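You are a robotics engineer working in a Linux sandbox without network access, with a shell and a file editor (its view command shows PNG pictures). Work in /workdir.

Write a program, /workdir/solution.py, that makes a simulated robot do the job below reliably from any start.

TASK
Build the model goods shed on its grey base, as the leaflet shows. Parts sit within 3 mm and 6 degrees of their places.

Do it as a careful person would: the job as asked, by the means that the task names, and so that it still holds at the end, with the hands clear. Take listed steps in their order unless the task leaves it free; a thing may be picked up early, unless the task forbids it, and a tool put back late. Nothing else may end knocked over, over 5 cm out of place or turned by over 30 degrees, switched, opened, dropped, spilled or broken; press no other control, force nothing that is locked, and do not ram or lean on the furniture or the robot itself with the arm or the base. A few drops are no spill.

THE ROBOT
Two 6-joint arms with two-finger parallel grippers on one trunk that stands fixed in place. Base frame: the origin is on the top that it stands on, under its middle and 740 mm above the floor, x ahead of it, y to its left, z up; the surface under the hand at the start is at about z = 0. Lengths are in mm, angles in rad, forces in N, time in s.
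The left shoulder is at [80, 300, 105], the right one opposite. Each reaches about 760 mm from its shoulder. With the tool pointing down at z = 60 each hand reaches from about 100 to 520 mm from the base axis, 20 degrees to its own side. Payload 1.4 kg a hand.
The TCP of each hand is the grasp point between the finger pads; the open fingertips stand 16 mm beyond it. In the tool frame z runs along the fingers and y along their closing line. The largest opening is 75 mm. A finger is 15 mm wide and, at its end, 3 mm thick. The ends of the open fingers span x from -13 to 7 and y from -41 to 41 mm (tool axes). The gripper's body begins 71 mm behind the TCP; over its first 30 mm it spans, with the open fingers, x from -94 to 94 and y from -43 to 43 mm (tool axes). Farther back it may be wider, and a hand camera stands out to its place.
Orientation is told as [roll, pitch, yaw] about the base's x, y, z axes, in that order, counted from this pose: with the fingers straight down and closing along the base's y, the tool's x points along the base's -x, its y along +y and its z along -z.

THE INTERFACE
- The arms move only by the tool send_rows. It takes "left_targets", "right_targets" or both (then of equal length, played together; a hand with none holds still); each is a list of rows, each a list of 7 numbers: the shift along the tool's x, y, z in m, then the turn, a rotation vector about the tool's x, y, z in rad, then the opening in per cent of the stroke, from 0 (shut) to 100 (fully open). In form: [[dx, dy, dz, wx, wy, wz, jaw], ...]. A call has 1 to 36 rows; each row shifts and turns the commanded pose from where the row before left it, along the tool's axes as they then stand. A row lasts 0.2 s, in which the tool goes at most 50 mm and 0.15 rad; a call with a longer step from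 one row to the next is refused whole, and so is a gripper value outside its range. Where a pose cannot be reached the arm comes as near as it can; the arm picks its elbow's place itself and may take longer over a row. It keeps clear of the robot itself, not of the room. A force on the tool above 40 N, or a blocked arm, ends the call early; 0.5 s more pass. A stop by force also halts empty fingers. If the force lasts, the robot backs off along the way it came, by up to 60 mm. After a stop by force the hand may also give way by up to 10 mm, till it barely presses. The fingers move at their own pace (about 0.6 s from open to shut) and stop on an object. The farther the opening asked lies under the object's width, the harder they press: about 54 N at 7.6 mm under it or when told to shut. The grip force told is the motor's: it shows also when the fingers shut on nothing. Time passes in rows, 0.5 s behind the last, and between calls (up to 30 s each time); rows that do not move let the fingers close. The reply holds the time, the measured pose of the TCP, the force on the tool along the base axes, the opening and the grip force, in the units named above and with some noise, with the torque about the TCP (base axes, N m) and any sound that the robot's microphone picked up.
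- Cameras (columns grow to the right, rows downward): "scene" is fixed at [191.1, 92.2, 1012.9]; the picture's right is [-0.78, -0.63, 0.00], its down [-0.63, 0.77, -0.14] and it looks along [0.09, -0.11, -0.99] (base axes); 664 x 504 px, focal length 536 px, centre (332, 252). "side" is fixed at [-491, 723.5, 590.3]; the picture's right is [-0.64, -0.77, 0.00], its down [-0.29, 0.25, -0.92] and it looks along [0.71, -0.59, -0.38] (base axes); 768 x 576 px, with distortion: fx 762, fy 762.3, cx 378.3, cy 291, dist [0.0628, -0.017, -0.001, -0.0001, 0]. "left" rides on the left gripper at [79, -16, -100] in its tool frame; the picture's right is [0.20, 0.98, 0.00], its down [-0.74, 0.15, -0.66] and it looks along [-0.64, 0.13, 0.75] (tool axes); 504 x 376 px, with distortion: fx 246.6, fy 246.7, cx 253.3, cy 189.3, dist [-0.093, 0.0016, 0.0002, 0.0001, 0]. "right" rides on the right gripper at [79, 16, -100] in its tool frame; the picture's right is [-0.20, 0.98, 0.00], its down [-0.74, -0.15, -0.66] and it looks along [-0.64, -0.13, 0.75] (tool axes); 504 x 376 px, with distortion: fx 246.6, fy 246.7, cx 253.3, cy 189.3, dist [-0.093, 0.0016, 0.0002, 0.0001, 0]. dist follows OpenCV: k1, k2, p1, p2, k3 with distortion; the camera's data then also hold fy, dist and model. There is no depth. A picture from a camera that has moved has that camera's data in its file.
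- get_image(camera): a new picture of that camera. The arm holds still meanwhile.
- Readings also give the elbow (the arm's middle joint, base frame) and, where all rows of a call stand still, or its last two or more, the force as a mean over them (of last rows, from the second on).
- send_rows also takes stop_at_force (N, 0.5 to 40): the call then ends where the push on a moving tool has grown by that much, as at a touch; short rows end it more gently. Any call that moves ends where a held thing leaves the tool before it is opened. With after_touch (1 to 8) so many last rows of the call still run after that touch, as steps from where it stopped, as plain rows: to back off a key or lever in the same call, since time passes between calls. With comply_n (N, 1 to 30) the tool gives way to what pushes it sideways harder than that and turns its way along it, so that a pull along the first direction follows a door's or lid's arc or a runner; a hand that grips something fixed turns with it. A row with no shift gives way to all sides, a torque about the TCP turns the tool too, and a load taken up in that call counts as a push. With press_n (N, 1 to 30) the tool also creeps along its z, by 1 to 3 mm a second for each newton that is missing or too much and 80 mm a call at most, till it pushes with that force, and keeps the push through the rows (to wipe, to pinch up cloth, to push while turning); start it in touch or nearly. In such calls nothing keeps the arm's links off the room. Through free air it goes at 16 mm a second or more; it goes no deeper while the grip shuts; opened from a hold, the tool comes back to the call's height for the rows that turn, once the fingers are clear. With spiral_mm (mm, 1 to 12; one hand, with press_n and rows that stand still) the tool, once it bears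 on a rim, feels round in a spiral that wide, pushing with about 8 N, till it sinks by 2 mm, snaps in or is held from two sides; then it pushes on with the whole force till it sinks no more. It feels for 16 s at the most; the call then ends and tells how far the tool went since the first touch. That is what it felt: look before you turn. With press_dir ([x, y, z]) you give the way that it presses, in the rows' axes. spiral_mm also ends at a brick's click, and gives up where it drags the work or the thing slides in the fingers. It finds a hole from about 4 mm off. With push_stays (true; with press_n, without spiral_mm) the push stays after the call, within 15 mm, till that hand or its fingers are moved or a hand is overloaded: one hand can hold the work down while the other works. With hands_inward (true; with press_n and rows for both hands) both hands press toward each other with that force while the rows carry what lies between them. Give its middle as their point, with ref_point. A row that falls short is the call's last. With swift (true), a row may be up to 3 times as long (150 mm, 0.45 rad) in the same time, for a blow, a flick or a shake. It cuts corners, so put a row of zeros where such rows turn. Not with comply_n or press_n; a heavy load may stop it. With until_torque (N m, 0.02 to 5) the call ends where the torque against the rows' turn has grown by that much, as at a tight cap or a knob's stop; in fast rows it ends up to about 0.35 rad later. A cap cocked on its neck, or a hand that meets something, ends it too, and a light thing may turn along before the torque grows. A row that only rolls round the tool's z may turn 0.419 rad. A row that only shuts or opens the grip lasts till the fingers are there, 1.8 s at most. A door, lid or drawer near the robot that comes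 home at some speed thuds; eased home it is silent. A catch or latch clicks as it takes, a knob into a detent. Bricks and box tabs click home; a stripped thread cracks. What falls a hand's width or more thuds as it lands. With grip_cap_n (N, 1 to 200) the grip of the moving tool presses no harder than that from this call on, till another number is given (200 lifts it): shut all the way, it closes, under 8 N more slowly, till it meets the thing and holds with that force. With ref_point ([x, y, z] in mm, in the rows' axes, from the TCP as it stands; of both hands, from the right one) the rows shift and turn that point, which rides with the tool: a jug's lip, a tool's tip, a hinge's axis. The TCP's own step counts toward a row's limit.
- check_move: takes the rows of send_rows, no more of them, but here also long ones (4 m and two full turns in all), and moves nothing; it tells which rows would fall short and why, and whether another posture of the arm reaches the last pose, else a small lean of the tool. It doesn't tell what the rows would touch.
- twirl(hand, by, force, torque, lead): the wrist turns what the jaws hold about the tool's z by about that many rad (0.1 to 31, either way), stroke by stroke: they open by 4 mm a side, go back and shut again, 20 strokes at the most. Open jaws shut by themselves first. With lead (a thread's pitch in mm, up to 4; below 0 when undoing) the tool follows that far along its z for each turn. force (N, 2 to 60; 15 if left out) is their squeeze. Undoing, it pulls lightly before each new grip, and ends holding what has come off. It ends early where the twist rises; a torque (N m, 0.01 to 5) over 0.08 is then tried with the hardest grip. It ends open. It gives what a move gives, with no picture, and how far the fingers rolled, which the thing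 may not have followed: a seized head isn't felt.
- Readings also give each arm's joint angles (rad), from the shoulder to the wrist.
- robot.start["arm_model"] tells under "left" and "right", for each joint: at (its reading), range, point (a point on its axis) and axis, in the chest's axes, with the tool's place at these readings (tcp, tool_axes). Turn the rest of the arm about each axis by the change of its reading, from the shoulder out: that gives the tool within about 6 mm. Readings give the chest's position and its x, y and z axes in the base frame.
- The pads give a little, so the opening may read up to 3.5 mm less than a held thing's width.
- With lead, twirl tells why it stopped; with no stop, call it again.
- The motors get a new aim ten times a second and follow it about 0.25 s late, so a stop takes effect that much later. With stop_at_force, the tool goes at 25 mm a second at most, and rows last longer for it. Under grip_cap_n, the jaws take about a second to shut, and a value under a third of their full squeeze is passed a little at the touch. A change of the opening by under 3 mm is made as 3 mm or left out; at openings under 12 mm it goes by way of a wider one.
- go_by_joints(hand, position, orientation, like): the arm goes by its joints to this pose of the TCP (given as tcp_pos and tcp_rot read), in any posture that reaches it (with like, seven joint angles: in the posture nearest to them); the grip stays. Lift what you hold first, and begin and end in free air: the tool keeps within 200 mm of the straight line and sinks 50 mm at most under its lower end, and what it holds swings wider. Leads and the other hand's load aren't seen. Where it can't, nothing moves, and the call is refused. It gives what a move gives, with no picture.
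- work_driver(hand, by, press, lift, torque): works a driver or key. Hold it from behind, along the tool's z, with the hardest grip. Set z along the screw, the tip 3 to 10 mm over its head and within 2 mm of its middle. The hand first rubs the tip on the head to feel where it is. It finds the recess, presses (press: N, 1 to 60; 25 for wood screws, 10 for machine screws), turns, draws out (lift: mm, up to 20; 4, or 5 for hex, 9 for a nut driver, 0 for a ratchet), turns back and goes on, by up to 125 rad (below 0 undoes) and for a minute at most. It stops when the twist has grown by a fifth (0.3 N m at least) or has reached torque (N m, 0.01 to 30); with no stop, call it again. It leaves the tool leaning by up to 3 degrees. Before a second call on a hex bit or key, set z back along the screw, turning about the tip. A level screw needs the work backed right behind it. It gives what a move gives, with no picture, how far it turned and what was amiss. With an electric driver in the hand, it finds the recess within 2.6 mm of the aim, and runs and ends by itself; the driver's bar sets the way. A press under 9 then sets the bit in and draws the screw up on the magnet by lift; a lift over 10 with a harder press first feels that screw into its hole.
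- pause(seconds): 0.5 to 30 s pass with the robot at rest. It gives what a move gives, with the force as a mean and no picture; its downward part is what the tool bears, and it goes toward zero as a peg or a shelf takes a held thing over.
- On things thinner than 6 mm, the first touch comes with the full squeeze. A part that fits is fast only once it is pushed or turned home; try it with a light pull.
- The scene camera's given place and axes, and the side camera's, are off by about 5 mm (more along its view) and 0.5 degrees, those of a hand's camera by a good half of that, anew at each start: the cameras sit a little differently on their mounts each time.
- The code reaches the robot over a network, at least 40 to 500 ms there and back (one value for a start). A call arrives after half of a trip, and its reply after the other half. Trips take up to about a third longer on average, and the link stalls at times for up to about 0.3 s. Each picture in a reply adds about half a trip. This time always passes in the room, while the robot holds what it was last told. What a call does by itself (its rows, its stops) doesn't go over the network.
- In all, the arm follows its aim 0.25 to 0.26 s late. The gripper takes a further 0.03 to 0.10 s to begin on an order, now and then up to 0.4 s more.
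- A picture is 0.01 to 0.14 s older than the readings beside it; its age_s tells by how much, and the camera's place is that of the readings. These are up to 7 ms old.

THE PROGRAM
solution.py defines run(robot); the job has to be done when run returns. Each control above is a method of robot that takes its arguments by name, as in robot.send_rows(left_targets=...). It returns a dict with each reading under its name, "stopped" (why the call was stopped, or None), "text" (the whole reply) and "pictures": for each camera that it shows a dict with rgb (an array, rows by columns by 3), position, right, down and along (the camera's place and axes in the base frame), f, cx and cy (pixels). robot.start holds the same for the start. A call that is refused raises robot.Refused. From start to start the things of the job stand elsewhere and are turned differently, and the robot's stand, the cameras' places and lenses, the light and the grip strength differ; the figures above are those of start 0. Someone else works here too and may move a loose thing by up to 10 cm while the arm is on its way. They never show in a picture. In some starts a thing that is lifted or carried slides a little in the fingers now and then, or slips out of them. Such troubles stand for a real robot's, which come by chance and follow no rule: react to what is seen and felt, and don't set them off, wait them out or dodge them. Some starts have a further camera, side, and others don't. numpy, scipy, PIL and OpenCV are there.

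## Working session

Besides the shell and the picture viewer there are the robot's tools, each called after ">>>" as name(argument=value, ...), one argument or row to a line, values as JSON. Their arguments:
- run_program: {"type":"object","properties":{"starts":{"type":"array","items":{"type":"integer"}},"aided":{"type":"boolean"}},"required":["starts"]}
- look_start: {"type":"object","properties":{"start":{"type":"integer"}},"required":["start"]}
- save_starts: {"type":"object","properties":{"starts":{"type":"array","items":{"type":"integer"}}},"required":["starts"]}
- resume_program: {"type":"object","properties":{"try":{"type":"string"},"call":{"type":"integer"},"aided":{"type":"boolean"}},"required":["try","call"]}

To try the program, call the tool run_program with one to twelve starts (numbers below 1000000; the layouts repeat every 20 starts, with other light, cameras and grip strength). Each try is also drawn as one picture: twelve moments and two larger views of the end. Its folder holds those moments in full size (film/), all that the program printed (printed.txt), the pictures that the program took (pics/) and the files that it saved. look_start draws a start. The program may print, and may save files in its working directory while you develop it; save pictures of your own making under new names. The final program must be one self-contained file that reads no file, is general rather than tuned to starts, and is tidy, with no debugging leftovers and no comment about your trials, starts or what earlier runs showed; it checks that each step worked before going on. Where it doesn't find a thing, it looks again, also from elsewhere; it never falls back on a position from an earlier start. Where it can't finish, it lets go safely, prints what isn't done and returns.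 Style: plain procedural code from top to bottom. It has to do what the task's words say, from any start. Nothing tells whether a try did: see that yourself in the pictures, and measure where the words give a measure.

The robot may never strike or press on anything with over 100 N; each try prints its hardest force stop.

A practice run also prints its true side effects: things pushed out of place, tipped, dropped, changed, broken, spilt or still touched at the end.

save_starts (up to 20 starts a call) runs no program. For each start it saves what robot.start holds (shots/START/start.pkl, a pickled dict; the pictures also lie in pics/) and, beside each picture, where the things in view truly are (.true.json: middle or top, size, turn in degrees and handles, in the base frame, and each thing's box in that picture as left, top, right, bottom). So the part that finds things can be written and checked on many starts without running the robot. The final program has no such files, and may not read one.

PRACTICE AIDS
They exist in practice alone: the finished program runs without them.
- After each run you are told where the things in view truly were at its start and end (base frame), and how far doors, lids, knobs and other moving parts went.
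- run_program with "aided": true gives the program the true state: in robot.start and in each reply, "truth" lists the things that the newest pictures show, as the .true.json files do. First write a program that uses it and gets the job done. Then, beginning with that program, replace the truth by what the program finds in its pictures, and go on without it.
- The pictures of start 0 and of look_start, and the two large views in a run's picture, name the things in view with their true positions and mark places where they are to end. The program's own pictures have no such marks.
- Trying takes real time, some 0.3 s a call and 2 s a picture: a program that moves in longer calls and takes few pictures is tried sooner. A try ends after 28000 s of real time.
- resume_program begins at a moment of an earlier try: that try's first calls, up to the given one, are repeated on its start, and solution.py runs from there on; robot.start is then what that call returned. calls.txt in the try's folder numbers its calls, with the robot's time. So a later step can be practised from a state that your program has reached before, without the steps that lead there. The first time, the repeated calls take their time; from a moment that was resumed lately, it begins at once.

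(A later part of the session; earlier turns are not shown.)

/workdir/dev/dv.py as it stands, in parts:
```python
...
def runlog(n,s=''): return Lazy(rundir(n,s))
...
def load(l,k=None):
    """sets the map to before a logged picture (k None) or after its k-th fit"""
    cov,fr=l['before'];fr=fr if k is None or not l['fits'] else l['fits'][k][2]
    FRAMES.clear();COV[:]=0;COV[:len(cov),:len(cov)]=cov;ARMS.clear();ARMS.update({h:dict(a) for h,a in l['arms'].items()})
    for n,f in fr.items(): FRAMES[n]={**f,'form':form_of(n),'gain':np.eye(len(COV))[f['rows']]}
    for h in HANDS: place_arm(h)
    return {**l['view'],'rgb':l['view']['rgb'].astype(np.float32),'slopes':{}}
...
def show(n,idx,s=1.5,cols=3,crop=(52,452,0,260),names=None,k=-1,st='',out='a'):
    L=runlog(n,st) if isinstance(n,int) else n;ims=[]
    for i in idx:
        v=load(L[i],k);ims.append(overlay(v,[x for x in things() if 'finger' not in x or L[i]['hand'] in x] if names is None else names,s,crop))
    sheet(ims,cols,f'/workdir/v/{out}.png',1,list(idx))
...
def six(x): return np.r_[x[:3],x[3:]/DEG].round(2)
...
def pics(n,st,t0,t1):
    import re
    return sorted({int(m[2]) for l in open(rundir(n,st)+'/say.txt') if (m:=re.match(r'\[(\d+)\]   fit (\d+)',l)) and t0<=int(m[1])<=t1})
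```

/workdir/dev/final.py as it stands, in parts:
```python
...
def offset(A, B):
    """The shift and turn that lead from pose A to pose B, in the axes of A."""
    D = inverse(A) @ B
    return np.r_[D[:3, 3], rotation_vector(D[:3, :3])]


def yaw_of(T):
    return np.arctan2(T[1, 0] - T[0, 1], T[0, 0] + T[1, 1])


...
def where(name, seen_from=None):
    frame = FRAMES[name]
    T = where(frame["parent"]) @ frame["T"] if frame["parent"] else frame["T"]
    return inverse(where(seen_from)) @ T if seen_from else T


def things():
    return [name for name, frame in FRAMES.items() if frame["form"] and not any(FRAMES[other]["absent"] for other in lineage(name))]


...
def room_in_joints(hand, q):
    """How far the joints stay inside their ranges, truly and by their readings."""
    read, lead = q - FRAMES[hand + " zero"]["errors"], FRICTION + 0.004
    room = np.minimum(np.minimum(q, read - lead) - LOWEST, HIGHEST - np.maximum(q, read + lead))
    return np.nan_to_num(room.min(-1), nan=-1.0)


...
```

```bash
cd /workdir; cat dev/src/h_look.py dev/src/i_grasp.py
```

```text
# ---------------------------------------------------------------- looking

# How far each loose thing must be turned each way to show all its looks, in degrees.
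YAW_SPANS = {"base": 180, "roof": 180, "beam": 90, "chimney": 45, "barrel": 0, "vent": 90, "pot": 0,
             "post rack": 90, "wall rack": 180, "mat": 5, "leaflet": 10}
TWINS = {"base": 180, "roof": 180, "vent": 90}  # turned by this, they look much the same from afar
ROUGHLY, TUMBLED, UNSETTLED = spread(6, 6, 0.3, 0.05, 0.05, 4), spread(2.5, 2.5, 2.5, 5, 5, 5), spread(2, 1, 2, 1.5, 1.5, 1)
CREEP, SLID = spread(0.15, 0.02, 0.3, 0.05, 0.2, 0.05), spread(0.5, 0, 0.5, 0, 3.5, 0)


def picture(robot, camera):
    return make_view(camera + " camera", robot.get_image(camera=camera)["pictures"][camera])


def share_of(shown, names):
    """The share of the edges of these things that a fit has found; 0 if hardly any are in view."""
    counts, shares = np.array([shown.get(name, (0, 0)) for name in names], float).reshape(-1, 2).T
    return counts @ shares / counts.sum() if counts.sum() >= 14 else 0.0


def confirm(view, names):
    """Fits these things to the picture and keeps the fit if their edges show. Things that
    spoil it are left out and count as unsure from then on. Returns the things that show."""
    before = remember()
    shown = fit(view, names) if names else {}
    missed = [name for name, (count, share) in shown.items() if count >= 40 and share < 0.2]
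    rest = [name for name in names if name not in missed]
    if missed and share_of(shown, rest) > 0.4:
        recall(before)
        shown = fit(view, rest)
    if share_of(shown, rest) <= 0.4:
        recall(before)
        return []
    for name in missed:
        FRAMES[name]["sure"] = False
    return [name for name in rest if share_of(shown, [name]) > 0.4]


def spot(view, name, cov, enough):
    """Seeks a thing, with all that is on it, round its mapped pose and that of its twin. True if enough of its edges show."""
    before, results = remember(), []
    for twin in {0, TWINS.get(name, 0)}:
        FRAMES[name]["T"] = FRAMES[name]["T"] @ turn("z", twin * DEG)
        loosen(name, cov)
        fit(view, family(name))
        results.append((share_of(fit(view, family(name)), family(name)), remember()))
        recall(before)
    share, best = max(results, key=first)
    say("  share", name, round(share, 2))
    if share > enough:
        recall(best)
        for other in family(name):
            FRAMES[other]["sure"] = True
    return share > enough


def check_grip(view, hand):
    """Fits the held part where it has been in the fingers or, if that is clearly better and
    shows in the picture, where it may have slid down to."""
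    held, grip, before = ARMS[hand]["held"], hand + " grip", remember()
    down, results = np.r_[-where(grip)[2, :3] * (1, 0, 1), 0, 0, 0], [(0.3, before)]

    def outline():
        return project(view, apply(where(held, view["camera"]), FRAMES[held]["form"]["outline"]))

    unmoved = outline()
    for slid in (0, -4, 3, 7, 11, 15):
        FRAMES[grip]["T"] = FRAMES[grip]["T"] @ nudge(slid * down)
        loosen(grip, SLID + 6 * np.outer(down, down) if slid else CREEP)
        fit(view, [held])
        if not slid:
            results.append((agreement(view, held), remember()))
        elif length(outline() - unmoved).mean() > 2.2:
            results.append((agreement(view, held) - max(0.05, 0.22 * (1 - results[1][0])), remember()))
        recall(before)
    recall(max(results, key=first)[1])
    say("  NOTE slid" if max(results, key=first)[0] > max(results[1][0], 0.3) else "  grip shares", np.array([r[0] for r in results[1:]]), six(offset(before[1][grip]["T"], FRAMES[grip]["T"])))


def look(robot, hand, name=None, may_hide=False):
    """Takes a picture and corrects the map by it. True unless it fails to show this thing where it is mapped."""
    view, held = picture(robot, hand), ARMS[hand]["held"]
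    if held:
        check_grip(view, hand)
    shown = confirm(view, [other for other in scenery() if FRAMES[other]["sure"]])
    if not name or FRAMES[name]["sure"] and set(shown) & set(family(name)):
        return True
    if may_hide and len(expected_edges(view, family(name))["index"]) < 40:
        return True
    FRAMES[name]["sure"] = False
    if FRAMES[name]["parent"] or held or lean_of(where(name)) > 4 * DEG:
        return spot(view, name, 0.05 * ROUGHLY if FRAMES[name]["parent"] or held else 0.2 * TUMBLED, 0.45)
    return spot(view, name, ROUGHLY, 0.65)


def viewpoint(points, names, earlier):
    """A hand and joint angles from which its camera has these points, and many edges of these things,
    in view, from another side than in these earlier camera poses."""
    middle, size = points.mean(0), length(np.ptp(points, axis=0))
    count, best = 600, []
    for hand in HANDS:
        tilt, aside = RANDOM.normal(-5, 15, count) * DEG, RANDOM.normal(0, 8, count) * DEG
        farther = 1 + 0.8 * RANDOM.random(count) ** 2
        T = turn("z", RANDOM.uniform(-np.pi, np.pi, count)) @ turn("x", aside) @ turn("y", tilt) @ DOWN
        sight = unit(RANDOM.normal((0, -0.33, 1), (0.12, 0.06, 0), (count, 3))) * ((150 + 0.35 * size) * farther)[:, None]
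        T[:, :3, 3] = middle - apply(T @ FRAMES[hand + " camera"]["T"], sight[:, None])[:, 0]
        q = joints_at(hand, T)
        usable = np.flatnonzero(room_in_joints(hand, q) > 0.05)
        if not len(usable):
            continue
        margin = 15 + 2 * min(doubt(hand)[2], 12)
        usable = usable[clearance(hand, q[usable], [STROKE], obstacles(hand), load_of(hand)) > margin]
        cost = 3 * farther + np.abs(tilt) + np.abs(aside) + 0.15 * length(np.nan_to_num(q) - ARMS[hand]["q"])
        for C in earlier:
            sides = unit((T @ FRAMES[hand + " camera"]["T"])[:, :3, 3] - middle)
            cost += 3 * np.exp(-np.square(length(sides - unit(C[:3, 3] - middle)) / 0.7))
        for k in usable[np.argsort(cost[usable])[:12]]:
            put("lookout", T[k] @ FRAMES[hand + " camera"]["T"], np.zeros((6, 6)))
            edges = np.bincount(expected_edges({**FIRST_VIEWS[hand], "camera": "lookout"}, names)["index"], minlength=len(names))
            best.append((cost[k] - 3 * np.log(edges + 5).mean(), hand, q[k]))
    return min(best, key=first)[1:] if best else None


def face(robot, name, earlier, margin=0.0, besides=()):
    """Brings a hand's camera before a thing, with this margin round it and these other things in view. Returns the hand, or None."""
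    points = apply(where(name), FRAMES[name]["form"]["outline"])
    chosen = viewpoint(np.concatenate([points - (margin, margin, 0), points + (margin, margin, 0)]), [*family(name), *besides], earlier)
    if chosen:
        ARMS[chosen[0]]["jaw"] = STROKE
    return chosen[0] if chosen and travel(robot, *chosen) else None


def inspect(robot, name):
    """Looks at a thing from near by, and if need be from elsewhere. True if it is where it is mapped."""
    earlier = []
    for _ in range(2):
        hand = face(robot, name, earlier)
        if hand and look(robot, hand, name):
            return True
        earlier += [where(hand + " camera")] if hand else []
    return False


def gauge(robot, name, support):
    """Measures anew, from two sides or more, how a part sits on its support."""
    loosen(name, UNSETTLED)
    earlier = []
    for count in range(5):
        hand = face(robot, name, earlier, 10, [support])
        if hand and look(robot, hand, name, may_hide=True):
            earlier.append(where(hand + " camera"))
        say("  gauged", name, hand, hand and where(hand + " camera", "base")[:3, 3].round(), six(offset(nearest_seat(name), where(name, support))), doubt(name, support)[:3])
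        if len(earlier) > 1 and (doubt(name, support)[:3] < 0.25 + 0.12 * count).all():
            break


def seek(view, name, area):
    """Maps an upright thing where the fixed camera's picture shows it best, if it does."""
    put(name, at(*area.mean(0)), ROUGHLY, None, FORMS[kind_of(name)])
    score, T = candidates(view, name, YAW_SPANS[name] * DEG, area)[0]
    FRAMES[name].update({"T": T} if score > 0 else {"absent": True})
    return score > 0


def round_the_mat():
    return np.clip(where("mat")[:2, 3] + [(-500, -400), (300, 400)], *WORK_AREA)


def fixed_view(robot, heading):
    for hand in HANDS:
        park(robot, hand, heading)
    return picture(robot, "scene")


def overview(robot, ahead=None):
    """The fixed camera's picture with the arms parked. What they hide is filled in from a picture with the arms ahead."""
    ahead, view = ahead or fixed_view(robot, 0.0), fixed_view(robot, 2.3)
    hidden = np.zeros(view["rgb"].shape[:2], np.uint8)
    for hand, arm in ARMS.items():
        centres, radii = arm_balls(hand, arm["q"], hand_balls(hand, [STROKE]))
        seen = apply(inverse(where(view["camera"])), centres)
        for pixel, radius in zip(project(view, seen), (radii + 15) * view["focal"][0] / seen[:, 2]):
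            cv2.circle(hidden, pixel.astype(int).tolist(), int(radius), 1, -1)
    return {**view, "rgb": np.where(hidden[..., None], ahead["rgb"], view["rgb"])}


def judge(views, name, poses):
    """Fits a thing to these pictures from each of these poses and keeps the best fit, if it shows well in two of them."""
    before, results = remember(), [(0.0, None)]
    for T in poses:
        put(name, T, TUMBLED if name in STEPS else ROUGHLY)
        shares = [share_of(fit(view, family(name)), family(name)) for view in 2 * views][len(views):]
        say("  judged", T[:3, 3], T[:3, 2], np.array(shares), np.array([agreement(view, name) for view in views]))
        if sorted(shares)[-2] > 0.55:
            results.append((sum(agreement(view, name) for view in views), remember()))
        recall(before)
    if len(results) > 1:
        recall(max(results, key=first)[1])
        FRAMES[name]["sure"] = True
    return len(results) > 1


def locate(robot, name):
    """Makes sure where a thing is. If it is not where it is mapped, looks again and again, from
    other sides, at the place where the pictures so far make it likeliest to be."""
    absent = FRAMES[name]["absent"]
    if not absent and inspect(robot, name):
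        return True
    last, area, views, searched = where(name), round_the_mat(), [], []
    for other in family(name):
        FRAMES[other]["sure"] &= name not in STEPS
    put(name, last, TUMBLED)
    FRAMES[name]["absent"] = True
    clues = [clue(overview(robot), name)]
    for count in range(12):
        found = resting_poses(clues, name, area, last[:3, 3], searched)
        say("  found", name, [(round(float(score), 2), T[:3, 3].round(), T[:3, 2]) for score, T in found])
        FRAMES[name].update(T=found[0][1], absent=False)
        if len(views) > 1 and judge(views[-3:], name, [T for score, T in found if score > 0.6 * found[0][0]] + [last]):
            return True
        if views:
            searched.append(apply(where(name), skin_of(name)[:, :3]).mean(0))
        if found[0][0] < 0.1:
            FRAMES[name]["T"] = at(*np.clip(last[:2, 3] + RANDOM.normal(0, 25 * count, 2), *area))
        hand = face(robot, name, [view["pose"] for view in clues[1:]], 0 if views and found[0][0] > 0.5 else 50)
        FRAMES[name]["absent"] = True
        if hand:
            view = picture(robot, hand)
            confirm(view, [other for other in scenery() if FRAMES[other]["sure"]])
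            clues.append(clue(view, name))
            views.append({**view, "camera": f"lookout {len(views) % 3}"})
            put(views[-1]["camera"], np.eye(4), np.zeros((6, 6)), view["camera"])
            hang(views[-1]["camera"], None)
    FRAMES[name].update(T=last, absent=absent)
    return False


def enter_kit():
    """The mat with the two racks on it, and the parts that stand in those."""
    put("mat", np.eye(4), ROUGHLY, None, FORMS["mat"])
    for rack, place in (("post rack", at(-98, -225)), ("wall rack", at(-53, 225))):
        put(rack, place, spread(2, 2, 0.3, 0.05, 0.05, 0.7), "mat", FORMS[rack])
    for name, (rack, place) in RACKED.items():
        put(name, place, spread(0.4, 0.4, 0.1, 0.3, 0.2, 0.6), rack, FORMS[kind_of(name)])


def beside_the_mat():
    """Hulls for other people's work on either side of the mat: low things, tall things and leaflets."""
    parts = [(360, block(340, 800, (0, 35), "lead")), (405, block(340, 800, (0, 110), "lead")),
             (450, plate([(155, 0), (310, 270), (410, 0)], 800, "lead"))]
    return [moved_hull(part["planes"], where("mat") @ at(y=side * (gap + 400))) for gap, part in parts for side in (-1, 1)]


def survey(robot):
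    """Maps the work area from the fixed camera; returns whether the kit is there."""
    pictures = robot.start["pictures"]
    enter_arms(robot.start)
    enter_fixtures(pictures["scene"]["position"])
    put("scene camera", camera_pose(pictures["scene"]), np.zeros((6, 6)))
    FIXTURES["unknown"] = [box((150, 900), (-900, 900), (0, 100), "lead")["planes"]]
    for hand in HANDS:
        FIRST_VIEWS[hand] = make_view(hand + " camera", pictures[hand])
        confirm(FIRST_VIEWS[hand], [f"{hand} finger {side}" for side in FINGERS])
        set_aim(robot, hand)
    view = FIRST_VIEWS["scene"] = overview(robot, make_view("scene camera", pictures["scene"]))
    enter_kit()
    if not seek(view, "mat", WORK_AREA + [(200, 300), (-200, -300)]):
        return False
    seek(view, "leaflet", where("mat")[:2, 3] + [(60, -150), (220, 150)])
    FIXTURES["unknown"] = beside_the_mat()
    for name in LOOSE:
        seek(view, name, round_the_mat())
    return True


# ---------------------------------------------------------------- choosing a grasp

# Where the pads may press each kind of part: the point, the turn that takes the part's y axis to
# their closing line, the part's width there, and how far beyond the TCP that point may lie.
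ON_Y, ON_X, ON_MINUS_Y = turn("z", np.array([0, 90, 180]) * DEG)
PANEL_EDGES = [((0, 0, z), ON_X, 58.8, (12, 15, 18)) for z in (30, 45)]
PANEL_HOLDS = [((x, 0, z), ON_Y, 5.5, (0, 8)) for x in (-8, 0, 8) for z in (44, 48, 53)] + PANEL_EDGES
GABLE_HOLDS = ([((x, 0, z), ON_Y, 5.5, (0,)) for x in (-8, 0, 8) for z in (42, 54, 66)]
               + [((0, 0, z), ON_X, 70.8, (12, 15, 18)) for z in (35, 55)])
HOLDS = {
    "post": [((0, 0, 57), ON_Y, 16, (0, 9, 12)), ((0, 0, 45), ON_Y, 16, (9, 12))],
    "plain": PANEL_HOLDS, "window": PANEL_HOLDS, "gable": GABLE_HOLDS, "partition": GABLE_HOLDS,
    "door": [((x, 0, z), ON_Y, width, depths) for x in (-8, 0, 8) for z, width, depths in ((45, 11.4, (0, 8)), (55, 5.5, (9,)))] + PANEL_EDGES,
    "beam": [((x, 0, 7.5), way, width, (9.5, 11.5, 13.5)) for x in (-68, -42, -34, -26, 26, 34, 42, 68)
             for way, width in ((ON_Y, 10), (turn("x", 90 * DEG), 15))],
    "roof": [((50, 0, 46), ON_MINUS_Y, 27.8, (5, 8)), ((-47, 0, 46), ON_Y, 21.8, (6.5, 9)),
             *[((x, 0, 46), ON_MINUS_Y if x > 0 else ON_Y, 12, (9, 11)) for x in (-25, -10, 10, 25)],
             *[((x, 46 * side, 8.6), turn("x", 55 * side * DEG) @ way, 4, (8,))
               for x in (-35, 0, 35) for side in (-1, 1) for way in (ON_Y, ON_MINUS_Y)]],
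    "chimney": [((0, 0, 36), ON_Y, 21.8, (-8, 0, 7, 10))],
    "vent": [((0, 0, 23), way, width, (0, 4, 9, 12)) for way, width in ((ON_Y, 17), (ON_X, 24.8))],
    "barrel": [((x, 0, 22), ON_Y, 21.4, (0, 5, 9)) for x in (-2.5, 0, 2.5)],
    "pot": [((0, 0, 19), ON_Y, 13.3, (3, 6, 9)), ((0, 0, 14), ON_Y, 13.3, (11, 13))],
}
# A fallen part is laid down flat for a new grasp, but these two are let go leaning by so many degrees, so far
# above the table, and then tip upright.
TIPS = {"beam": (27, 9), "roof": (40, 3)}
PAD = np.array([(x, 0, z) for x in np.linspace(-4, 7, 6) for z in np.linspace(-12, 13, 18)])
JAW_ROOM = 15.0  # by how much the fingers open wider than the part
SETBACKS = {hand: [] for hand in HANDS}  # poses of each hand in which it has failed to take or set a part


def grasps(name):
    """The poses of the TCP on a part in which a hand touches it with the pads alone, the part's
    width at each, and how firm each is: the more of the pads it covers, the firmer."""
    found, form = [], FRAMES[name]["form"]
    tilts = turn("y", np.arange(-180, 180, 10) * DEG) @ DOWN
    for point, way, width, depths in HOLDS[kind_of(name)]:
        balls = np.concatenate([hand_balls(hand, [width + 2]) for hand in HANDS])
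        for depth in depths:
            poses = at(*point) @ way @ tilts @ at(z=-depth)
            poses = poses[gaps(apply(poses, balls[:, :3]), balls[:, 3], form["pieces"]) > 0]
            covered = (gaps(apply(poses, PAD)[:, :, None], 0, form["hulls"]) < 0).mean(1) ** 0.5
            found += [(T, width, share * (1 - length(point[:2]) / 600)) for T, share in zip(poses, covered)]
    poses, widths, firmness = map(np.array, zip(*found))
    return poses, widths, firmness / firmness.max()


def headroom(name, T, grasp):
    """How far the hand must rise from this grasp to be clear above the part in pose T."""
    top = apply(T, FRAMES[name]["form"]["outline"])[..., 2].max(-1)
    return top + 28 - (T @ grasp)[..., 2, 3]


def ease(hand, name, T, poses, widths, entry=None):
    """From 0 to 1, for each turn of the part that looks the same and each grasp: how well the hand
    takes the part from pose T or, given the depth of its seat, sets it there."""
    poses = symmetries(name)[:, None] @ poses
    worth, tools, hulls = np.zeros(poses.shape[:2]), T @ poses, obstacles(hand, [name])
    middle = apply(T, FRAMES[name]["form"]["outline"]).mean(0) + (0, 0, (entry or 0) + 5)
    downward = (tools[..., 2, 2] < 0.05) & (np.abs(tools[..., 2, 0]) < 0.92) & (np.abs(tools[..., 2, 1]) < (2 if name in TIPS else 0.45))
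    for width in np.unique(widths):
        some = np.nonzero(downward & (widths == width))
        heights = (np.full(len(some[0]), entry + 10) if entry else headroom(name, T, poses[some]))[:, None] * (0, 0.2, 0.5, 1)
        q = joints_at(hand, at(z=heights, yaw=0 * heights) @ tools[some][:, None])
        openings = width, min(width + JAW_ROOM, STROKE)
        clear = np.interp(room_in_joints(hand, q).min(-1), (0.01, 0.02, 0.05, 0.1), (0, 0.45, 0.7, 1))
        clear[clear > 0] *= np.interp(clearance(hand, q[clear > 0, 0], openings, hulls[:1]), (-2.5, -1, 1, 5), (0, 0.4, 0.75, 1))
        clear[clear > 0] *= np.interp(clearance(hand, q[clear > 0], openings, hulls[1:]).min(1), (-7, -1, 1, 3, 8), (0, 0.03, 0.3, 0.65, 1))
        upright = np.exp(-(np.arcsin(-tools[some][:, 2, 0]) - 5 * DEG) ** 2)
        sight = np.linspace((tools[some] @ FRAMES[hand + " camera"]["T"])[:, :3, 3], middle, 14, axis=1)[:, :-2]
        seen = np.interp(gaps(sight, 0, hulls), (-3, 3), (0.65, 1)) if entry else 1
        worth[some] = clear * upright * seen
    for failed in SETBACKS[hand]:
        unlike = np.square((tools - failed)[..., :3, :] / (0.6, 0.6, 0.6, 40)).sum((-1, -2))
        worth *= 1 - 0.7 * np.exp(-unlike)
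    return worth


def spare_places(name):
    """Places (support, pose on it, depth) where a part can be put down for a new grasp: free places
    in its rack, and free spots on the table, where it stands up or, if it has fallen over, lies."""
    form, hulls = FRAMES[name]["form"], obstacles(None, family(name))[1:]
    places = [(rack, place, 10) for other, (rack, place) in RACKED.items()
              if name in RACKED and rack == RACKED[name][0] and (other == name or FRAMES[other]["parent"] == "base")
              and FRAMES[other]["form"]["high"][0] >= form["high"][0]]
    filling = np.concatenate([form["outline"], (form["outline"] + form["outline"].mean(0)) / 2])
    for lean, height in [(0, 0)] + [TIPS.get(name, (90, 0))] * int(lean_of(where(name)) > 30 * DEG):
        spots = RANDOM.uniform(*np.clip(round_the_mat(), (130, -900), (500, 900)), (3000, 2))
        poses = at(*spots.T, yaw=RANDOM.uniform(-np.pi, np.pi, len(spots))) @ turn("x", RANDOM.choice((-lean, lean), len(spots)) * DEG)
        poses[:, 2, 3] = height - apply(poses[0], form["outline"])[:, 2].min()
        free, count = gaps(apply(poses, filling), 0, hulls), 40 if lean else 5 + 50 // len(symmetries(name))
        places += [(None, poses[k], 8) for k in np.argsort(-np.minimum(free, 25), kind="stable")[:count] if free[k] > 8]
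    return places


def pose_of(place):
    return where(place[0]) @ place[1] if place[0] else place[1]


def steadiness(name, place):
    """Less than 1 where a wall would stand free on its edge."""
    return 0.5 if name in RACK_SLOTS and not place[0] and lean_of(place[1]) < 45 * DEG else 1.0


def plan_move(name, goal):
    """The best next move of a part toward its goal: the hand, the grasp, the part's width there and the
    place to bring it to, which is a spare one if no grasp serves both for taking it and for the goal."""
    poses, widths, firmness = grasps(name)

    def eases(T, entry=None):
        return np.array([ease(hand, name, T, poses, widths, entry) for hand in HANDS])

    def link(start, end):
        """How well each hand and grasp serves for a move, given its ease at either end."""
        return start.max(1) * end.max(1) * firmness

    def through(start, stop):
        """The worth of the whole way to the goal by a stop."""
        return link(start, stop["in"]).max() * stop["share"] * stop["onward"]

    here, stops = eases(where(name)), [{"place": goal, "in": eases(pose_of(goal), goal[2]), "share": 1.0, "onward": 1.0}]
    wanted = 0.22 * (here * firmness).max() * (stops[0]["in"] * firmness).max()
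    for place in [] if through(here, stops[0]) >= wanted else spare_places(name):
        out = eases(pose_of(place))
        stops.append({"place": place, "in": eases(pose_of(place), place[2]), "out": out,
                      "share": 0.5 * steadiness(name, place), "onward": through(out, stops[0])})
        if through(here, stops[-1]) > 1.4 * wanted:
            break
    for stop in stops[1:]:
        stop["onward"] = max(through(stop["out"], other) for other in stops)
    stop = max(stops, key=lambda stop: through(here, stop))
    side, k = np.unravel_index(link(here, stop["in"]).argmax(), (len(HANDS), len(poses)))
    before, after = symmetries(name)[[here[side, :, k].argmax(), stop["in"][side, :, k].argmax()]]
    support, T, entry = stop["place"]
    move = list(HANDS)[side], before @ poses[k], widths[k], (support, T @ after @ inverse(before), entry)
    say("STEP", name, move[0], round(through(here, stop), 2), "tilt", round(np.arcsin(-(where(name) @ move[1])[2, 0]) / DEG), move[1][:3, 3], move[2], round(firmness[k], 2), move[3][0], move[3][1][:3, 3], round(lean_of(T) / DEG))
    return move if through(here, stop) > 0 else None


def spare_place(hand, name):
    """The best place to put down the part that this hand holds."""
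    grasp, width = where(hand, name)[None], np.array([ARMS[hand]["width"]])
    worths = [(worth * steadiness(name, place), (place[0], place[1] @ turned, place[2])) for place in spare_places(name)
              for worth, turned in zip(ease(hand, name, pose_of(place), grasp, width, place[2])[:, 0], symmetries(name))]
    return max(worths, key=first)[1]
```

```bash
cd /workdir; cat dev/dv.py dev/main_dev.py dev/mk.py dev/f.sh dev/sm.sh dev/ed.py dev/res.py; head -20 dev/e31.py
```

```text
"""dev harness: the core plus logging, aided map, overlays"""
import glob,pickle,json,sys,time,os
sys.path.insert(0,'/workdir/dev')
for _f in sorted(glob.glob('/workdir/dev/src/[a-z]_*.py')): exec(compile(open(_f).read(),_f,'exec'))
from camu import sheet,start
np.set_printoptions(precision=2,suppress=True,linewidth=200)
KIND={'goods shed base':'base','grooved timber post':'post','door panel':'door','window panel':'window','plain brick panel':'plain','plastered partition':'partition','brick gable':'gable','ridge beam':'beam','slate roof':'roof'}
def truth_of(s): return json.load(open(f'/workdir/shots/{s%20}/pics/000_scene.true.json'))['things']
def aided_map(truth,leaf=((470,257),(507,-143))):
    x,y=truth[1]['centre'][0]+25,truth[1]['centre'][1]-48
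    put('mat',at(x+98,y+225),spread(3,3,.1,.01,.01,.1),form=FORMS['mat'])
    put('post rack',at(x,y),spread(.5,.5,.1,.02,.02,.2),form=FORMS['post rack']);put('wall rack',at(x+45,y+450),spread(2,2,.1,.02,.02,.2),form=FORMS['wall rack'])
    n={}
    for t in truth:
        k=KIND[t['name']];n[k]=n.get(k,0)+1;name=f'{k} {n[k]}' if k in('post','window','gable') else k
        put(name,at(*t['centre'][:2],t['foot_top_z'][0],t['yaw']*DEG),spread(.7,.7,.1,.05,.05,.6) if k in('base','roof','beam') else spread(.6,.6,.1,.2,.2,.6),form=FORMS[k])
    A,B=np.array(leaf,float);u=unit(B-A);m=np.array([-u[1],u[0]])
    FIXTURES['leaflet']=[solid([(*(p+m*d),z) for p in(A-5*u,B+5*u) for d,z in((0,0),(150,262),(250,0))],'lead')['planes']]
LOG=[];_picture=picture;_fit=fit;T0=time.time()
def picture(robot,hand):
    dump();v=_picture(robot,hand);LOG.append(dict(view={**v,'rgb':v['rgb'].astype(np.uint8),'slopes':{}},hand=hand,arms={h:dict(a) for h,a in ARMS.items()},before=small(remember()),fits=[]));v['n']=len(LOG)-1;return v
def small(m): return m[0].astype(np.float32)[:6*len(m[1]),:6*len(m[1])].copy(),{n:{k:v for k,v in f.items() if k not in('form','gain')} for n,f in m[1].items()}
def fit(view,names):
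    t=time.time();r=_fit(view,names)
    if 'n' in view and LOG[view['n']]: LOG[view['n']]['fits'].append((names,r,small(remember())[1]))
    say('  fit',view.get('n'),{k:(int(c),round(float(s),2)) for k,(c,s) in r.items() if c},f'{time.time()-t:.1f}s');return r
OUT=[]
def say(*a):
    OUT.append(' '.join(str(x) for x in a))
    if os.path.basename(os.getcwd())=='dev': print(OUT[-1])
    else: open('say.txt','a').write(f'[{time.time()-T0:.0f}] '+OUT[-1]+'\n')
def dump():
    os.makedirs('L',exist_ok=True)
    for i,l in enumerate(LOG):
        if l is not None: pickle.dump(l,open(f'L/{i:03d}.pkl','wb'))
        if i<len(LOG)-1: LOG[i]=None
class Lazy:
    def __init__(s,d): s.f=sorted(glob.glob(d+'/L/*.pkl'))
    def __len__(s): return len(s.f)
    def __getitem__(s,i): return pickle.load(open(s.f[i],'rb'))
def rundir(n,s=''): return sorted(glob.glob(f'/workdir/runs/{n:03d}_*{s}'))[0]
def runlog(n,s=''): return Lazy(rundir(n,s))
def form_of(n): return FINGERS[int(n.split()[-1])] if 'finger' in n else FORMS.get(kind_of(n))
def load(l,k=None):
    """sets the map to before a logged picture (k None) or after its k-th fit"""
    cov,fr=l['before'];fr=fr if k is None or not l['fits'] else l['fits'][k][2]
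    FRAMES.clear();COV[:]=0;COV[:len(cov),:len(cov)]=cov;ARMS.clear();ARMS.update({h:dict(a) for h,a in l['arms'].items()})
    for n,f in fr.items(): FRAMES[n]={**f,'form':form_of(n),'gain':np.eye(len(COV))[f['rows']]}
    for h in HANDS: place_arm(h)
    return {**l['view'],'rgb':l['view']['rgb'].astype(np.float32),'slopes':{}}
def overlay(view,names,s=2,crop=None,gam=0.7):
    im=(255*(view['rgb']/255)**gam).astype(np.uint8);im=cv2.resize(im,None,fx=s,fy=s,interpolation=cv2.INTER_CUBIC)
    e=expected_edges(view,names) if names else {'index':[]}
    if len(e['index']):
        px,_=edge_pixels(view,e);m,w=measure(view,e,px,2.5)
        for p,a,b in zip(px,m,w): cv2.circle(im,tuple(int(round(v*16)) for v in (p+.5)*s-.5),14,(0,255,0) if abs(a)<1 and b>.3 else (255,255,0) if b>.3 else (255,0,255),-1,cv2.LINE_AA,4)
    return im if crop is None else im[int(crop[2]*s):int(crop[3]*s),int(crop[0]*s):int(crop[1]*s)]
def show(n,idx,s=1.5,cols=3,crop=(52,452,0,260),names=None,k=-1,st='',out='a'):
    L=runlog(n,st) if isinstance(n,int) else n;ims=[]
    for i in idx:
        v=load(L[i],k);ims.append(overlay(v,[x for x in things() if 'finger' not in x or L[i]['hand'] in x] if names is None else names,s,crop))
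    sheet(ims,cols,f'/workdir/v/{out}.png',1,list(idx))
def rect(view,T,ax,ra,rb,off,s=8,gam=0.6,grid=10):
    """view of the plane of thing pose T (camera axes) spanned by axes ax=(a,b); b is up"""
    a=np.arange(ra[0],ra[1],1/s);b=np.arange(rb[1],rb[0],-1/s);A,B=np.meshgrid(a,b);P=np.full((A.size,3),float(off));P[:,ax[0]]=A.ravel();P[:,ax[1]]=B.ravel()
    m=project(view,apply(T,P)).astype(np.float32).reshape(*A.shape,2)
    im=(255*(np.clip(cv2.remap(view['rgb'],m[...,0],m[...,1],cv2.INTER_CUBIC),0,255)/255.)**gam).astype(np.uint8)
    for x in range(-200,201,grid):
        for y in range(-200,201,grid): cv2.circle(im,(int((x-ra[0])*s),int((rb[1]-y)*s)),2 if x==0 or y==0 else 1,(0,255,255),-1)
    return im
def six(x): return np.r_[x[:3],x[3:]/DEG].round(2)
def begin(robot,layout):
    enter_arms(robot.start);enter_fixtures(robot.start['pictures']['scene']['position']);aided_map(truth_of(layout))
    for h in HANDS:
        confirm(make_view(h+' camera',robot.start['pictures'][h]),[f'{h} finger -1',f'{h} finger 1'],0.3);set_aim(robot,h)
        say(h,'mount',six(offset(ARMS[h]['mount'],FRAMES[h+' camera']['T'])))
def report(layout):
    tr={KIND[t['name']]:t for t in truth_of(layout)};P=np.array(truth_of(layout)[1]['centre'][:2])+(25,-48)
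    d=where('post rack')[:2,3]-P
    say('rack off',d.round(1),round(yaw_of(where('post rack'))/DEG,1),'wall',(where('wall rack','post rack')[:2,3]).round(1),'mat',where('mat','post rack')[:2,3].round(1),'leaflet',(where('leaflet')[:2,3]-where('mat')[:2,3]).round())
    W=at(*P)@inverse(where('post rack'))
    for n in('base','roof','beam'):
        T=W@where(n);say(' ',n,FRAMES[n]['sure'],(T[:2,3]-tr[n]['centre'][:2]).round(1),round(T[2,3],1),round((yaw_of(T)/DEG-tr[n]['yaw']+180)%360-180,1))
    say(' ',*[f"{n} {FRAMES[n]['sure']} {(W@where(n))[:3,3].round()} {yaw_of(where(n))/DEG:.0f}" for n in('chimney','barrel','vent','pot')])
def layout_here(): return int(os.getcwd().split('start')[-1])%20
def wrap(name,show=lambda r:r):
    f=globals()[name]
    def g(*a,**k):
        t=time.time();r=f(*a,**k);say(name,*[x for x in a if isinstance(x,str)],'->',show(r),f'{time.time()-t:.1f}s');return r
    globals()[name]=g
wrap('seek');wrap('spot');wrap('inspect');wrap('locate');wrap('pass_through');wrap('route',lambda r:r is not None);wrap('viewpoint',lambda r:r and r[0])
SEEN=set()
def checkpoint(robot,name,done=()):
    """state for resume_program: the number of the last call is in calls.txt at this clock"""
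    if name in SEEN: say('NOTE recheck',name,FRAMES[name]['sure'],six(offset(nearest_seat(name),where(name,STEPS[name][0]))));return
    SEEN.add(name)
    tag=list(STEPS).index(name) if name in STEPS else name
    r=robot.pause(seconds=0.5);say('CHECKPOINT',tag,'clock',r['clock'])
    [v.update(slopes={}) for v in FIRST_VIEWS.values()];pickle.dump((remember()[0],{n:{k:v for k,v in f.items() if k not in('form',)} for n,f in FRAMES.items()},ARMS,FIXTURES,FIRST_VIEWS if tag==0 else {},set(done)),open(f'ck_{tag}.pkl','wb'))
def restore(path):
    cov,fr,arms,fx,ln,done=pickle.load(open(path,'rb'));FIRST_VIEWS.update(pickle.load(open(os.path.dirname(path)+'/ck_0.pkl','rb'))[4]);FRAMES.clear();COV[:]=cov;ARMS.clear();ARMS.update(arms);FIXTURES.clear();FIXTURES.update(fx)
    for n,f in fr.items(): FRAMES[n]={**f,'form':form_of(n)}
    return done
wrap('gauge');wrap('take');wrap('insert');wrap('build_step');wrap('plan_move',lambda r:r is not None)
def closeups(L,items,name,z=10,r=32,s=6,cols=6,names=None,out='a'):
    """items: picture numbers or (number, fit index); a plain and an overlaid crop round a thing"""
    ims=[];lab=[]
    for it in items:
        i,k=it if isinstance(it,tuple) else (it,-1)
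        v=load(L[i],k);p=project(v,apply(where(name,v['camera']),[(0,0,z)]))[0].astype(int).clip(r,v['size']-r);c=(p[0]-r,p[0]+r,p[1]-r,p[1]+r)
        ims+=[overlay(v,[],s,c),overlay(v,names or [name],s,c)];lab+=[it]*2
    sheet(ims,cols,f'/workdir/v/{out}.png',1,lab)
def pics(n,st,t0,t1):
    import re
    return sorted({int(m[2]) for l in open(rundir(n,st)+'/say.txt') if (m:=re.match(r'\[(\d+)\]   fit (\d+)',l)) and t0<=int(m[1])<=t1})
import sys; sys.path.insert(0,'/workdir/dev')
from dv import *
import dv
RESUME=None
def run(robot):
  try:
    if RESUME: restore(RESUME[0]);build(robot);[park(robot,h) for h in HANDS];print(undone())
    else: dv.run(robot)
    picture(robot,'scene')
    for n in ('chimney','vent','barrel','pot'):
        if FRAMES[n]['sure']: say('END',n,six(offset(nearest_seat(n),where(n,STEPS[n][0]))))
  finally: dump()
"""strips the dev lines from src and writes final.py"""
import glob,re
out=[]
for f in sorted(glob.glob('/workdir/dev/src/[a-z]_*.py')):
    for l in open(f).read().splitlines():
        if re.search(r'\bsay\(|\bcheckpoint\(|# dev$',l): continue
        out.append(l)
s='\n'.join(out)+'\n';compile(s,'final','exec');open('/workdir/dev/final.py','w').write(s);print(len(out),'lines')
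f () 
{ 
    grep -v -e '  fit' -e 'grip shares' -e ' route .*True' -e 'pass_through.*True' -e 'plan_move' -e viewpoint -e ' approach ' -e ' opening ' $1/say.txt | awk -F'[][]' -v a=$2 -v b=$3 '$2>=a && $2<=b' | sed 's/  */ /g; s/\] \[[^]]*\] grip/] grip/' | cut -c1-150
}
#!/bin/bash
for d in /workdir/runs/$1*; do echo "== $d $(tail -1 $d/say.txt | cut -c1-8)"; grep -e TAPS $d/say.txt | sed 's/.*TAPS //; s/ \([0-9]*\)$/:\1/' | tr '\n' ',' ; echo; grep -e 'False' -e 'NOTE' $d/say.txt | cut -c1-130 | head -${2:-14}; tail -2 $d/printed.txt 2>/dev/null; done
def sub(f,a,b,n=1):
    f=f if '/' in f else '/workdir/dev/src/'+f
    s=open(f).read(); assert a in s,(f,a); open(f,'w').write(s.replace(a,b) if n==0 else s.replace(a,b,n))
"""python res.py RUN K [START]: sets solution.py to resume there and prints the call"""
import sys,glob,re
d=sorted(glob.glob(f'/workdir/runs/{int(sys.argv[1]):03d}_*'+(sys.argv[3] if len(sys.argv)>3 else '')))[0];k=sys.argv[2]
clock=re.findall(rf'CHECKPOINT {k} clock ([\d.]+)',open(d+'/say.txt').read())[-1]
calls=[l.split() for l in open(d+'/calls.txt') if 'pause' in l];c=min(calls,key=lambda l:abs(float(l[1])-float(clock)))
s=open('/workdir/solution.py').read();open('/workdir/solution.py','w').write(re.sub(r'RESUME=.*',f"RESUME=('{d}/ck_{k}.pkl',{k})",s,count=1));print(d,c,clock)
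from ed import sub
import re
def between(f,a,b,new):
    p='/workdir/dev/src/'+f;s=open(p).read();i=s.index(a);j=s.index(b,i) if b else len(s);open(p,'w').write(s[:i]+new+s[j:])
# ---- route
between('g_plan.py','def route(','def park(','''def legs(corners):
    """About how far the hand goes from each of these postures to the next."""
    return length(np.diff(corners, axis=-2) * (330, 330, 330, 200, 200, 100)) + 1e-6


def postures_along(corners, ways):
    """The postures that lie so far along the legs between these corners."""
    sizes = legs(corners)[..., None, :]
    return corners[..., :1, :] + np.clip((ways[..., None] - np.cumsum(sizes, -1)) / sizes + 1, 0, 1) @ np.diff(corners, axis=-2)


def route(hand, goal):
    """Joint angles that lead to the goal, clear of the room but low with a load, and slowly at either end; None if none do."""
    start, hulls, load = ARMS[hand]["q"], obstacles(hand), load_of(hand)
    openings = [max(ARMS[hand]["opening"], ARMS[hand]["jaw"])]
```

```bash
cd /workdir; cp -r dev/src dev/src_031; . dev/f.sh; f runs/031_start2045 1285 1375
```

```text
[1291] lowered, by readings [ 1.1 0.49 -0.19 0.06 0.04 -0.05] -0.2 [0. 0.] -1
[1292] seen True [ 1.67 0.34 0.36 0.05 0.02 -0.06] 0.4 [0.7 0.22 0.63] grip [-0.32 -0.01 1.17 -0.03 0.03 0.01]
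[1292] TAPS window 2 1
[1292] insert right window 2 base -> True 31.2s
[1299] share window 2 0.86
[1299] spot window 2 -> True 0.1s
[1299] seated? window 2 True [ 1.19 -0.33 -0.31 -0.57 0.15 -0.42] [1.43 0.75 0.94 0.71 1.28 0.41]
[1299] build_step window 2 -> True 268.2s
[1300] CHECKPOINT 13 clock 1258.8
[1300] seated? beam True [300.44 196.08 -98.08 0.02 -0. 2.91] [0.31 0.39 0.23 0.08 0.05 0.08]
[1300] STEP beam left 0.33 tilt 30 [35.25 0. 19.19] 10 0.58 base [-10. 0. 98.] 0
[1301] way None [12. 67.] 0.1 0
[1307] way None [70. 12.] -0.9 0
[1319] grip [ 0.64 0. 0.73 -0. 0.03 0.01] [1. 0.15 1.01 0.3 0.35 0.4 ]
[1323] take left beam -> True 22.2s
[1324] carry beam [33. 15.] -0.0 18
[1334] seen True [10.83 11.13 36.75 1.09 0.58 -0.4 ] 37.6 [1.3 0.41 0.72] grip [ 0.65 0. 0.79 -0. 0.03 0.01]
[1341] seen True [ 2.1 12.58 33.32 0.75 -1.06 -0.66] 34.8 [1.3 0.4 0.72] grip [ 0.68 0. 0.78 -0. 0.03 0.01]
[1349] lowered, by readings [ 0.09 13.25 30.38 -0.14 -1.17 -0.68] 31.9 [0. 0.] 0
[1350] seen True [ 0.5 13.87 31.15 -0.1 -1.27 -0.74] 32.8 [1.32 0.45 0.73] grip [ 0.67 0. 0.78 -0. 0.02 0.01]
[1361] seen True [ 0.03 14.01 29.56 2.17 -0.46 -0.52] 30.4 [1.35 0.44 0.84] grip [ 0.67 0. 0.79 -0. 0.02 0.01]
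[1368] lowered, by readings [-0.73 14.53 28.32 0.58 -0.9 -0.51] 29.6 [-0.2 -2.5] 0
[1369] seen True [-0.46 14.93 28.41 0.62 -1.03 -0.54] 29.8 [1.35 0.46 0.84] grip [ 0.67 0. 0.79 -0. 0.02 0.01]
[1369] NOTE unseen or blocked beam 2 29.83345582429908
[1369] insert left beam base -> False 46.3s
[1374] NOTE aside beam
```

```bash
cd /workdir/dev; cat > t40.py <<'E'
from dv import *
L=runlog(31,'2045');idx=pics(31,'2045',1324,1370);print(idx)
for i in idx:
    v=load(L[i]);a=ARMS['left'];print(i,'read',a['read'].round(3),'aim-read',(a['aim']-a['read']).round(3),'q',a['q'].round(2),where('left')[:3,3].round(), 'room',room_in_joints('left',a['q']).round(3))
print(where('base')[:3,3],yaw_of(where('base'))/DEG, where('leaflet')[:3,3])
for n in things():
    if FRAMES[n]['parent'] is None: print(n,where(n)[:3,3].round())
show(L,idx[:6],1.2,3,None,names=[])
E
OMP_NUM_THREADS=1 python t40.py; grep -n -i -e stop -e reach ../runs/031_start2045/calls.txt | head; awk '$2>1270 && $2<1330' ../runs/031_start2045/calls.txt | cut -c1-160 | head -50
```

```text
[187, 188, 189, 190, 191]
187 read [-0.88  0.59  0.93  1.42  0.45  1.21] aim-read [-0.01  0.04 -0.01 -0.01 -0.    0.02] q [-0.89  0.6   0.94  1.45  0.47  1.18] [373.  -6. 153.] room 0.091
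188 read [-0.91  0.55  1.01  1.38  0.48  1.23] aim-read [-0.01  0.01  0.02 -0.06 -0.01  0.03] q [-0.92  0.56  1.02  1.4   0.5   1.2 ] [364.  -8. 152.] room 0.132
189 read [-0.91  0.52  1.07  1.34  0.48  1.24] aim-read [-0.01  0.03  0.04 -0.07 -0.03  0.03] q [-0.92  0.53  1.08  1.36  0.5   1.21] [361.  -7. 149.] room 0.175
190 read [-0.91  0.57  0.99  1.41  0.48  1.24] aim-read [-0.01  0.05 -0.   -0.06 -0.03  0.03] q [-0.92  0.58  0.99  1.43  0.5   1.21] [361.  -8. 148.] room 0.104
191 read [-0.91  0.53  1.06  1.35  0.48  1.24] aim-read [-0.01  0.04  0.02 -0.08 -0.03  0.04] q [-0.92  0.54  1.07  1.37  0.5   1.21] [360.  -7. 147.] room 0.163
[323.11 -34.69  -0.25] -160.35496320810094 [543.74 -47.03   0.  ]
mat [385. -44.   0.]
leaflet [544. -47.   0.]
base [323. -35.  -0.]
roof [ 430. -298.   -0.]
chimney [ 429. -169.    0.]
barrel [ 533. -318.    0.]
vent [ 344. -170.    0.]
pot [ 299. -381.    0.]
601 1270.5 s send_rows
602 1271.3 s go_by_joints
603 1279.3 s send_rows
604 1282.1 s send_rows
605 1282.2 s get_image
606 1284.0 s send_rows
607 1284.2 s get_image
608 1286.1 s send_rows
609 1286.3 s get_image
610 1287.5 s send_rows
611 1288.9 s send_rows
612 1290.3 s send_rows
613 1294.3 s send_rows
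614 1295.2 s go_by_joints
615 1302.0 s send_rows
616 1302.2 s get_image
617 1305.4 s send_rows
618 1305.5 s get_image
619 1309.1 s send_rows
620 1309.2 s get_image
621 1311.5 s send_rows
622 1313.7 s send_rows
623 1313.8 s get_image
624 1317.5 s send_rows
625 1317.6 s get_image
626 1320.0 s send_rows
627 1320.9 s go_by_joints
628 1328.0 s send_rows
629 1328.1 s get_image
```

View /workdir/v/a.png

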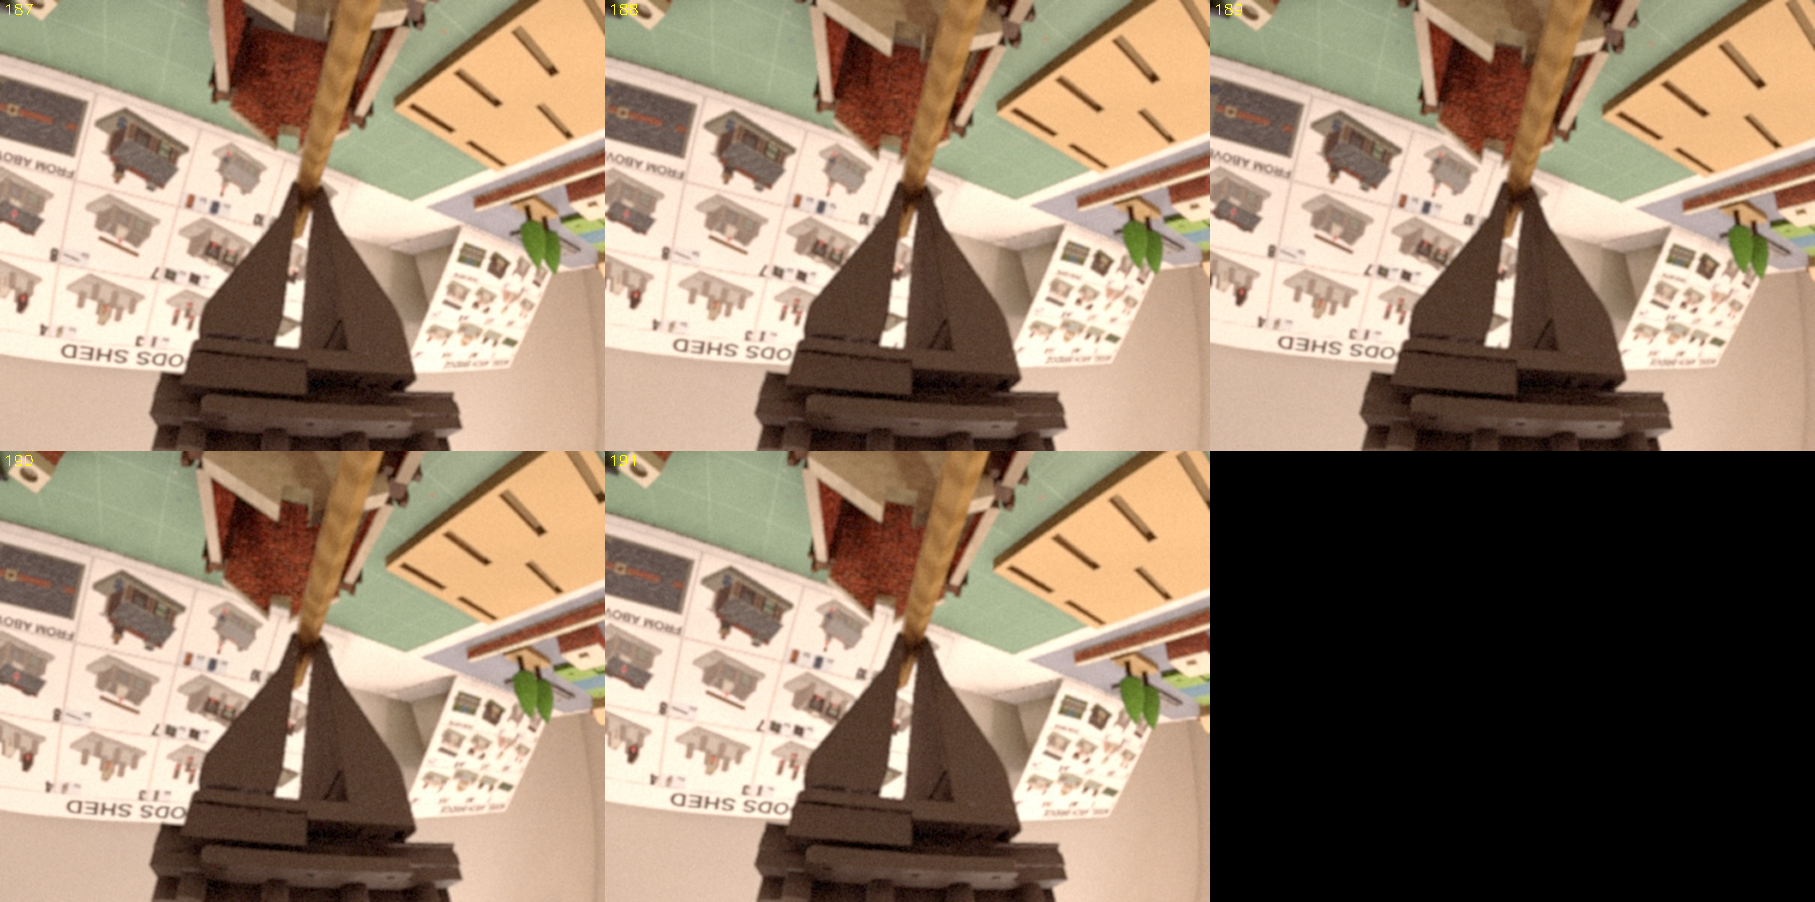

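```bash
cd /workdir/dev; cat > t40.py <<'E'
from dv import *
L=runlog(31,'2045')
show(L,[186,187,191,192],3,2,(150,400,0,200))
for i in (186,187,191,192,193):
    v=load(L[i]);print(i,six(offset(np.eye(4),FRAMES['left grip']['T'])),where('left','base')[:3,3].round(),where('beam','base')[:3,3].round(),L[i]['arms']['left']['opening'])
E
OMP_NUM_THREADS=1 python t40.py; . ./f.sh; f ../runs/031_start2045 1369 1420
```

```text
186 [-0.17 -0.02  0.56 -0.3  -0.25  0.14] [-345. -197.   19.] [-310. -196.   -0.] 26.0
187 [ 0.64  0.    0.73 -0.    0.03  0.01] [-56. -10. 154.] [-21. -10. 134.] 9.0
191 [ 0.67  0.    0.79 -0.    0.02  0.01] [-44. -14. 147.] [ -9. -15. 126.] 9.0
192 [ 0.67  0.    0.79 -0.    0.02  0.01] [  47. -275.   57.] [  79. -258.   37.] 9.0
193 [  2.49  -0.09   5.58  -0.14 -12.1   -0.32] [  44. -276.   40.] [  76. -260.   15.] 9.0
[1369] seen True [-0.46 14.93 28.41 0.62 -1.03 -0.54] 29.8 [1.35 0.46 0.84] grip [ 0.67 0. 0.79 -0. 0.02 0.01]
[1369] NOTE unseen or blocked beam 2 29.83345582429908
[1369] insert left beam base -> False 46.3s
[1374] NOTE aside beam
[1376] carry beam [ 3. 17.] 0.0 0
[1387] NOTE slid [0.06 0.3 0.27 0.18 0.08 0.05] [ 1.78 -0.09 4.86 -0.14 -12.2 -0.33]
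[1387] seen True [ 1.95 -3.87 24.58 -0.47 -11.48 0.93] 39.7 [3.56 1.81 1.44] grip [ 2.49 -0.09 5.58 -0.14 -12.1 -0.32]
[1391] seen True [ 0.79 -2.13 14.03 -0.43 -0.53 0.08] 14.8 [3.53 1.79 1.15] grip [ 2.47 -0.08 5.73 -0.15 -12.5 -0.27]
[1394] lowered, by readings [-0.48 0.26 1.34 0.14 0.31 -0.13] 1.8 [0. 0.] 0
[1395] seen True [-0.15 0.42 1.9 0.12 0.46 -0.19] 2.5 [3.56 1.79 1.05] grip [ 2.4 -0.08 5.65 -0.13 -12.38 -0.22]
[1395] TAPS beam 1
[1395] insert left beam -> True 20.6s
[1399] share beam 0.57
[1399] spot beam -> False 0.1s
[1400] way None [15. 20.] 0.3 0
[1403] share beam 0.65
[1403] spot beam -> True 0.1s
[1403] inspect beam -> True 4.5s
[1403] locate beam -> True 4.5s
[1403] seated? beam True [-90.75 260.45 -97.01 1.29 0.4 25.75] [1.05 0.53 1.13 1.07 1.06 0.36]
[1404] STEP beam left 0.29 tilt -10 [40.35 -0. 16.86] 10 0.64 base [-10. 0. 98.] 0
[1405] way None [21. 12.] 0.3 0
[1418] grip [ 1.57 0. 0. -0. -0.26 0. ] [0.45 0.15 0.79 0.3 0.63 0.4 ]
[1418] rise cut 99 8 11 -9.7
```

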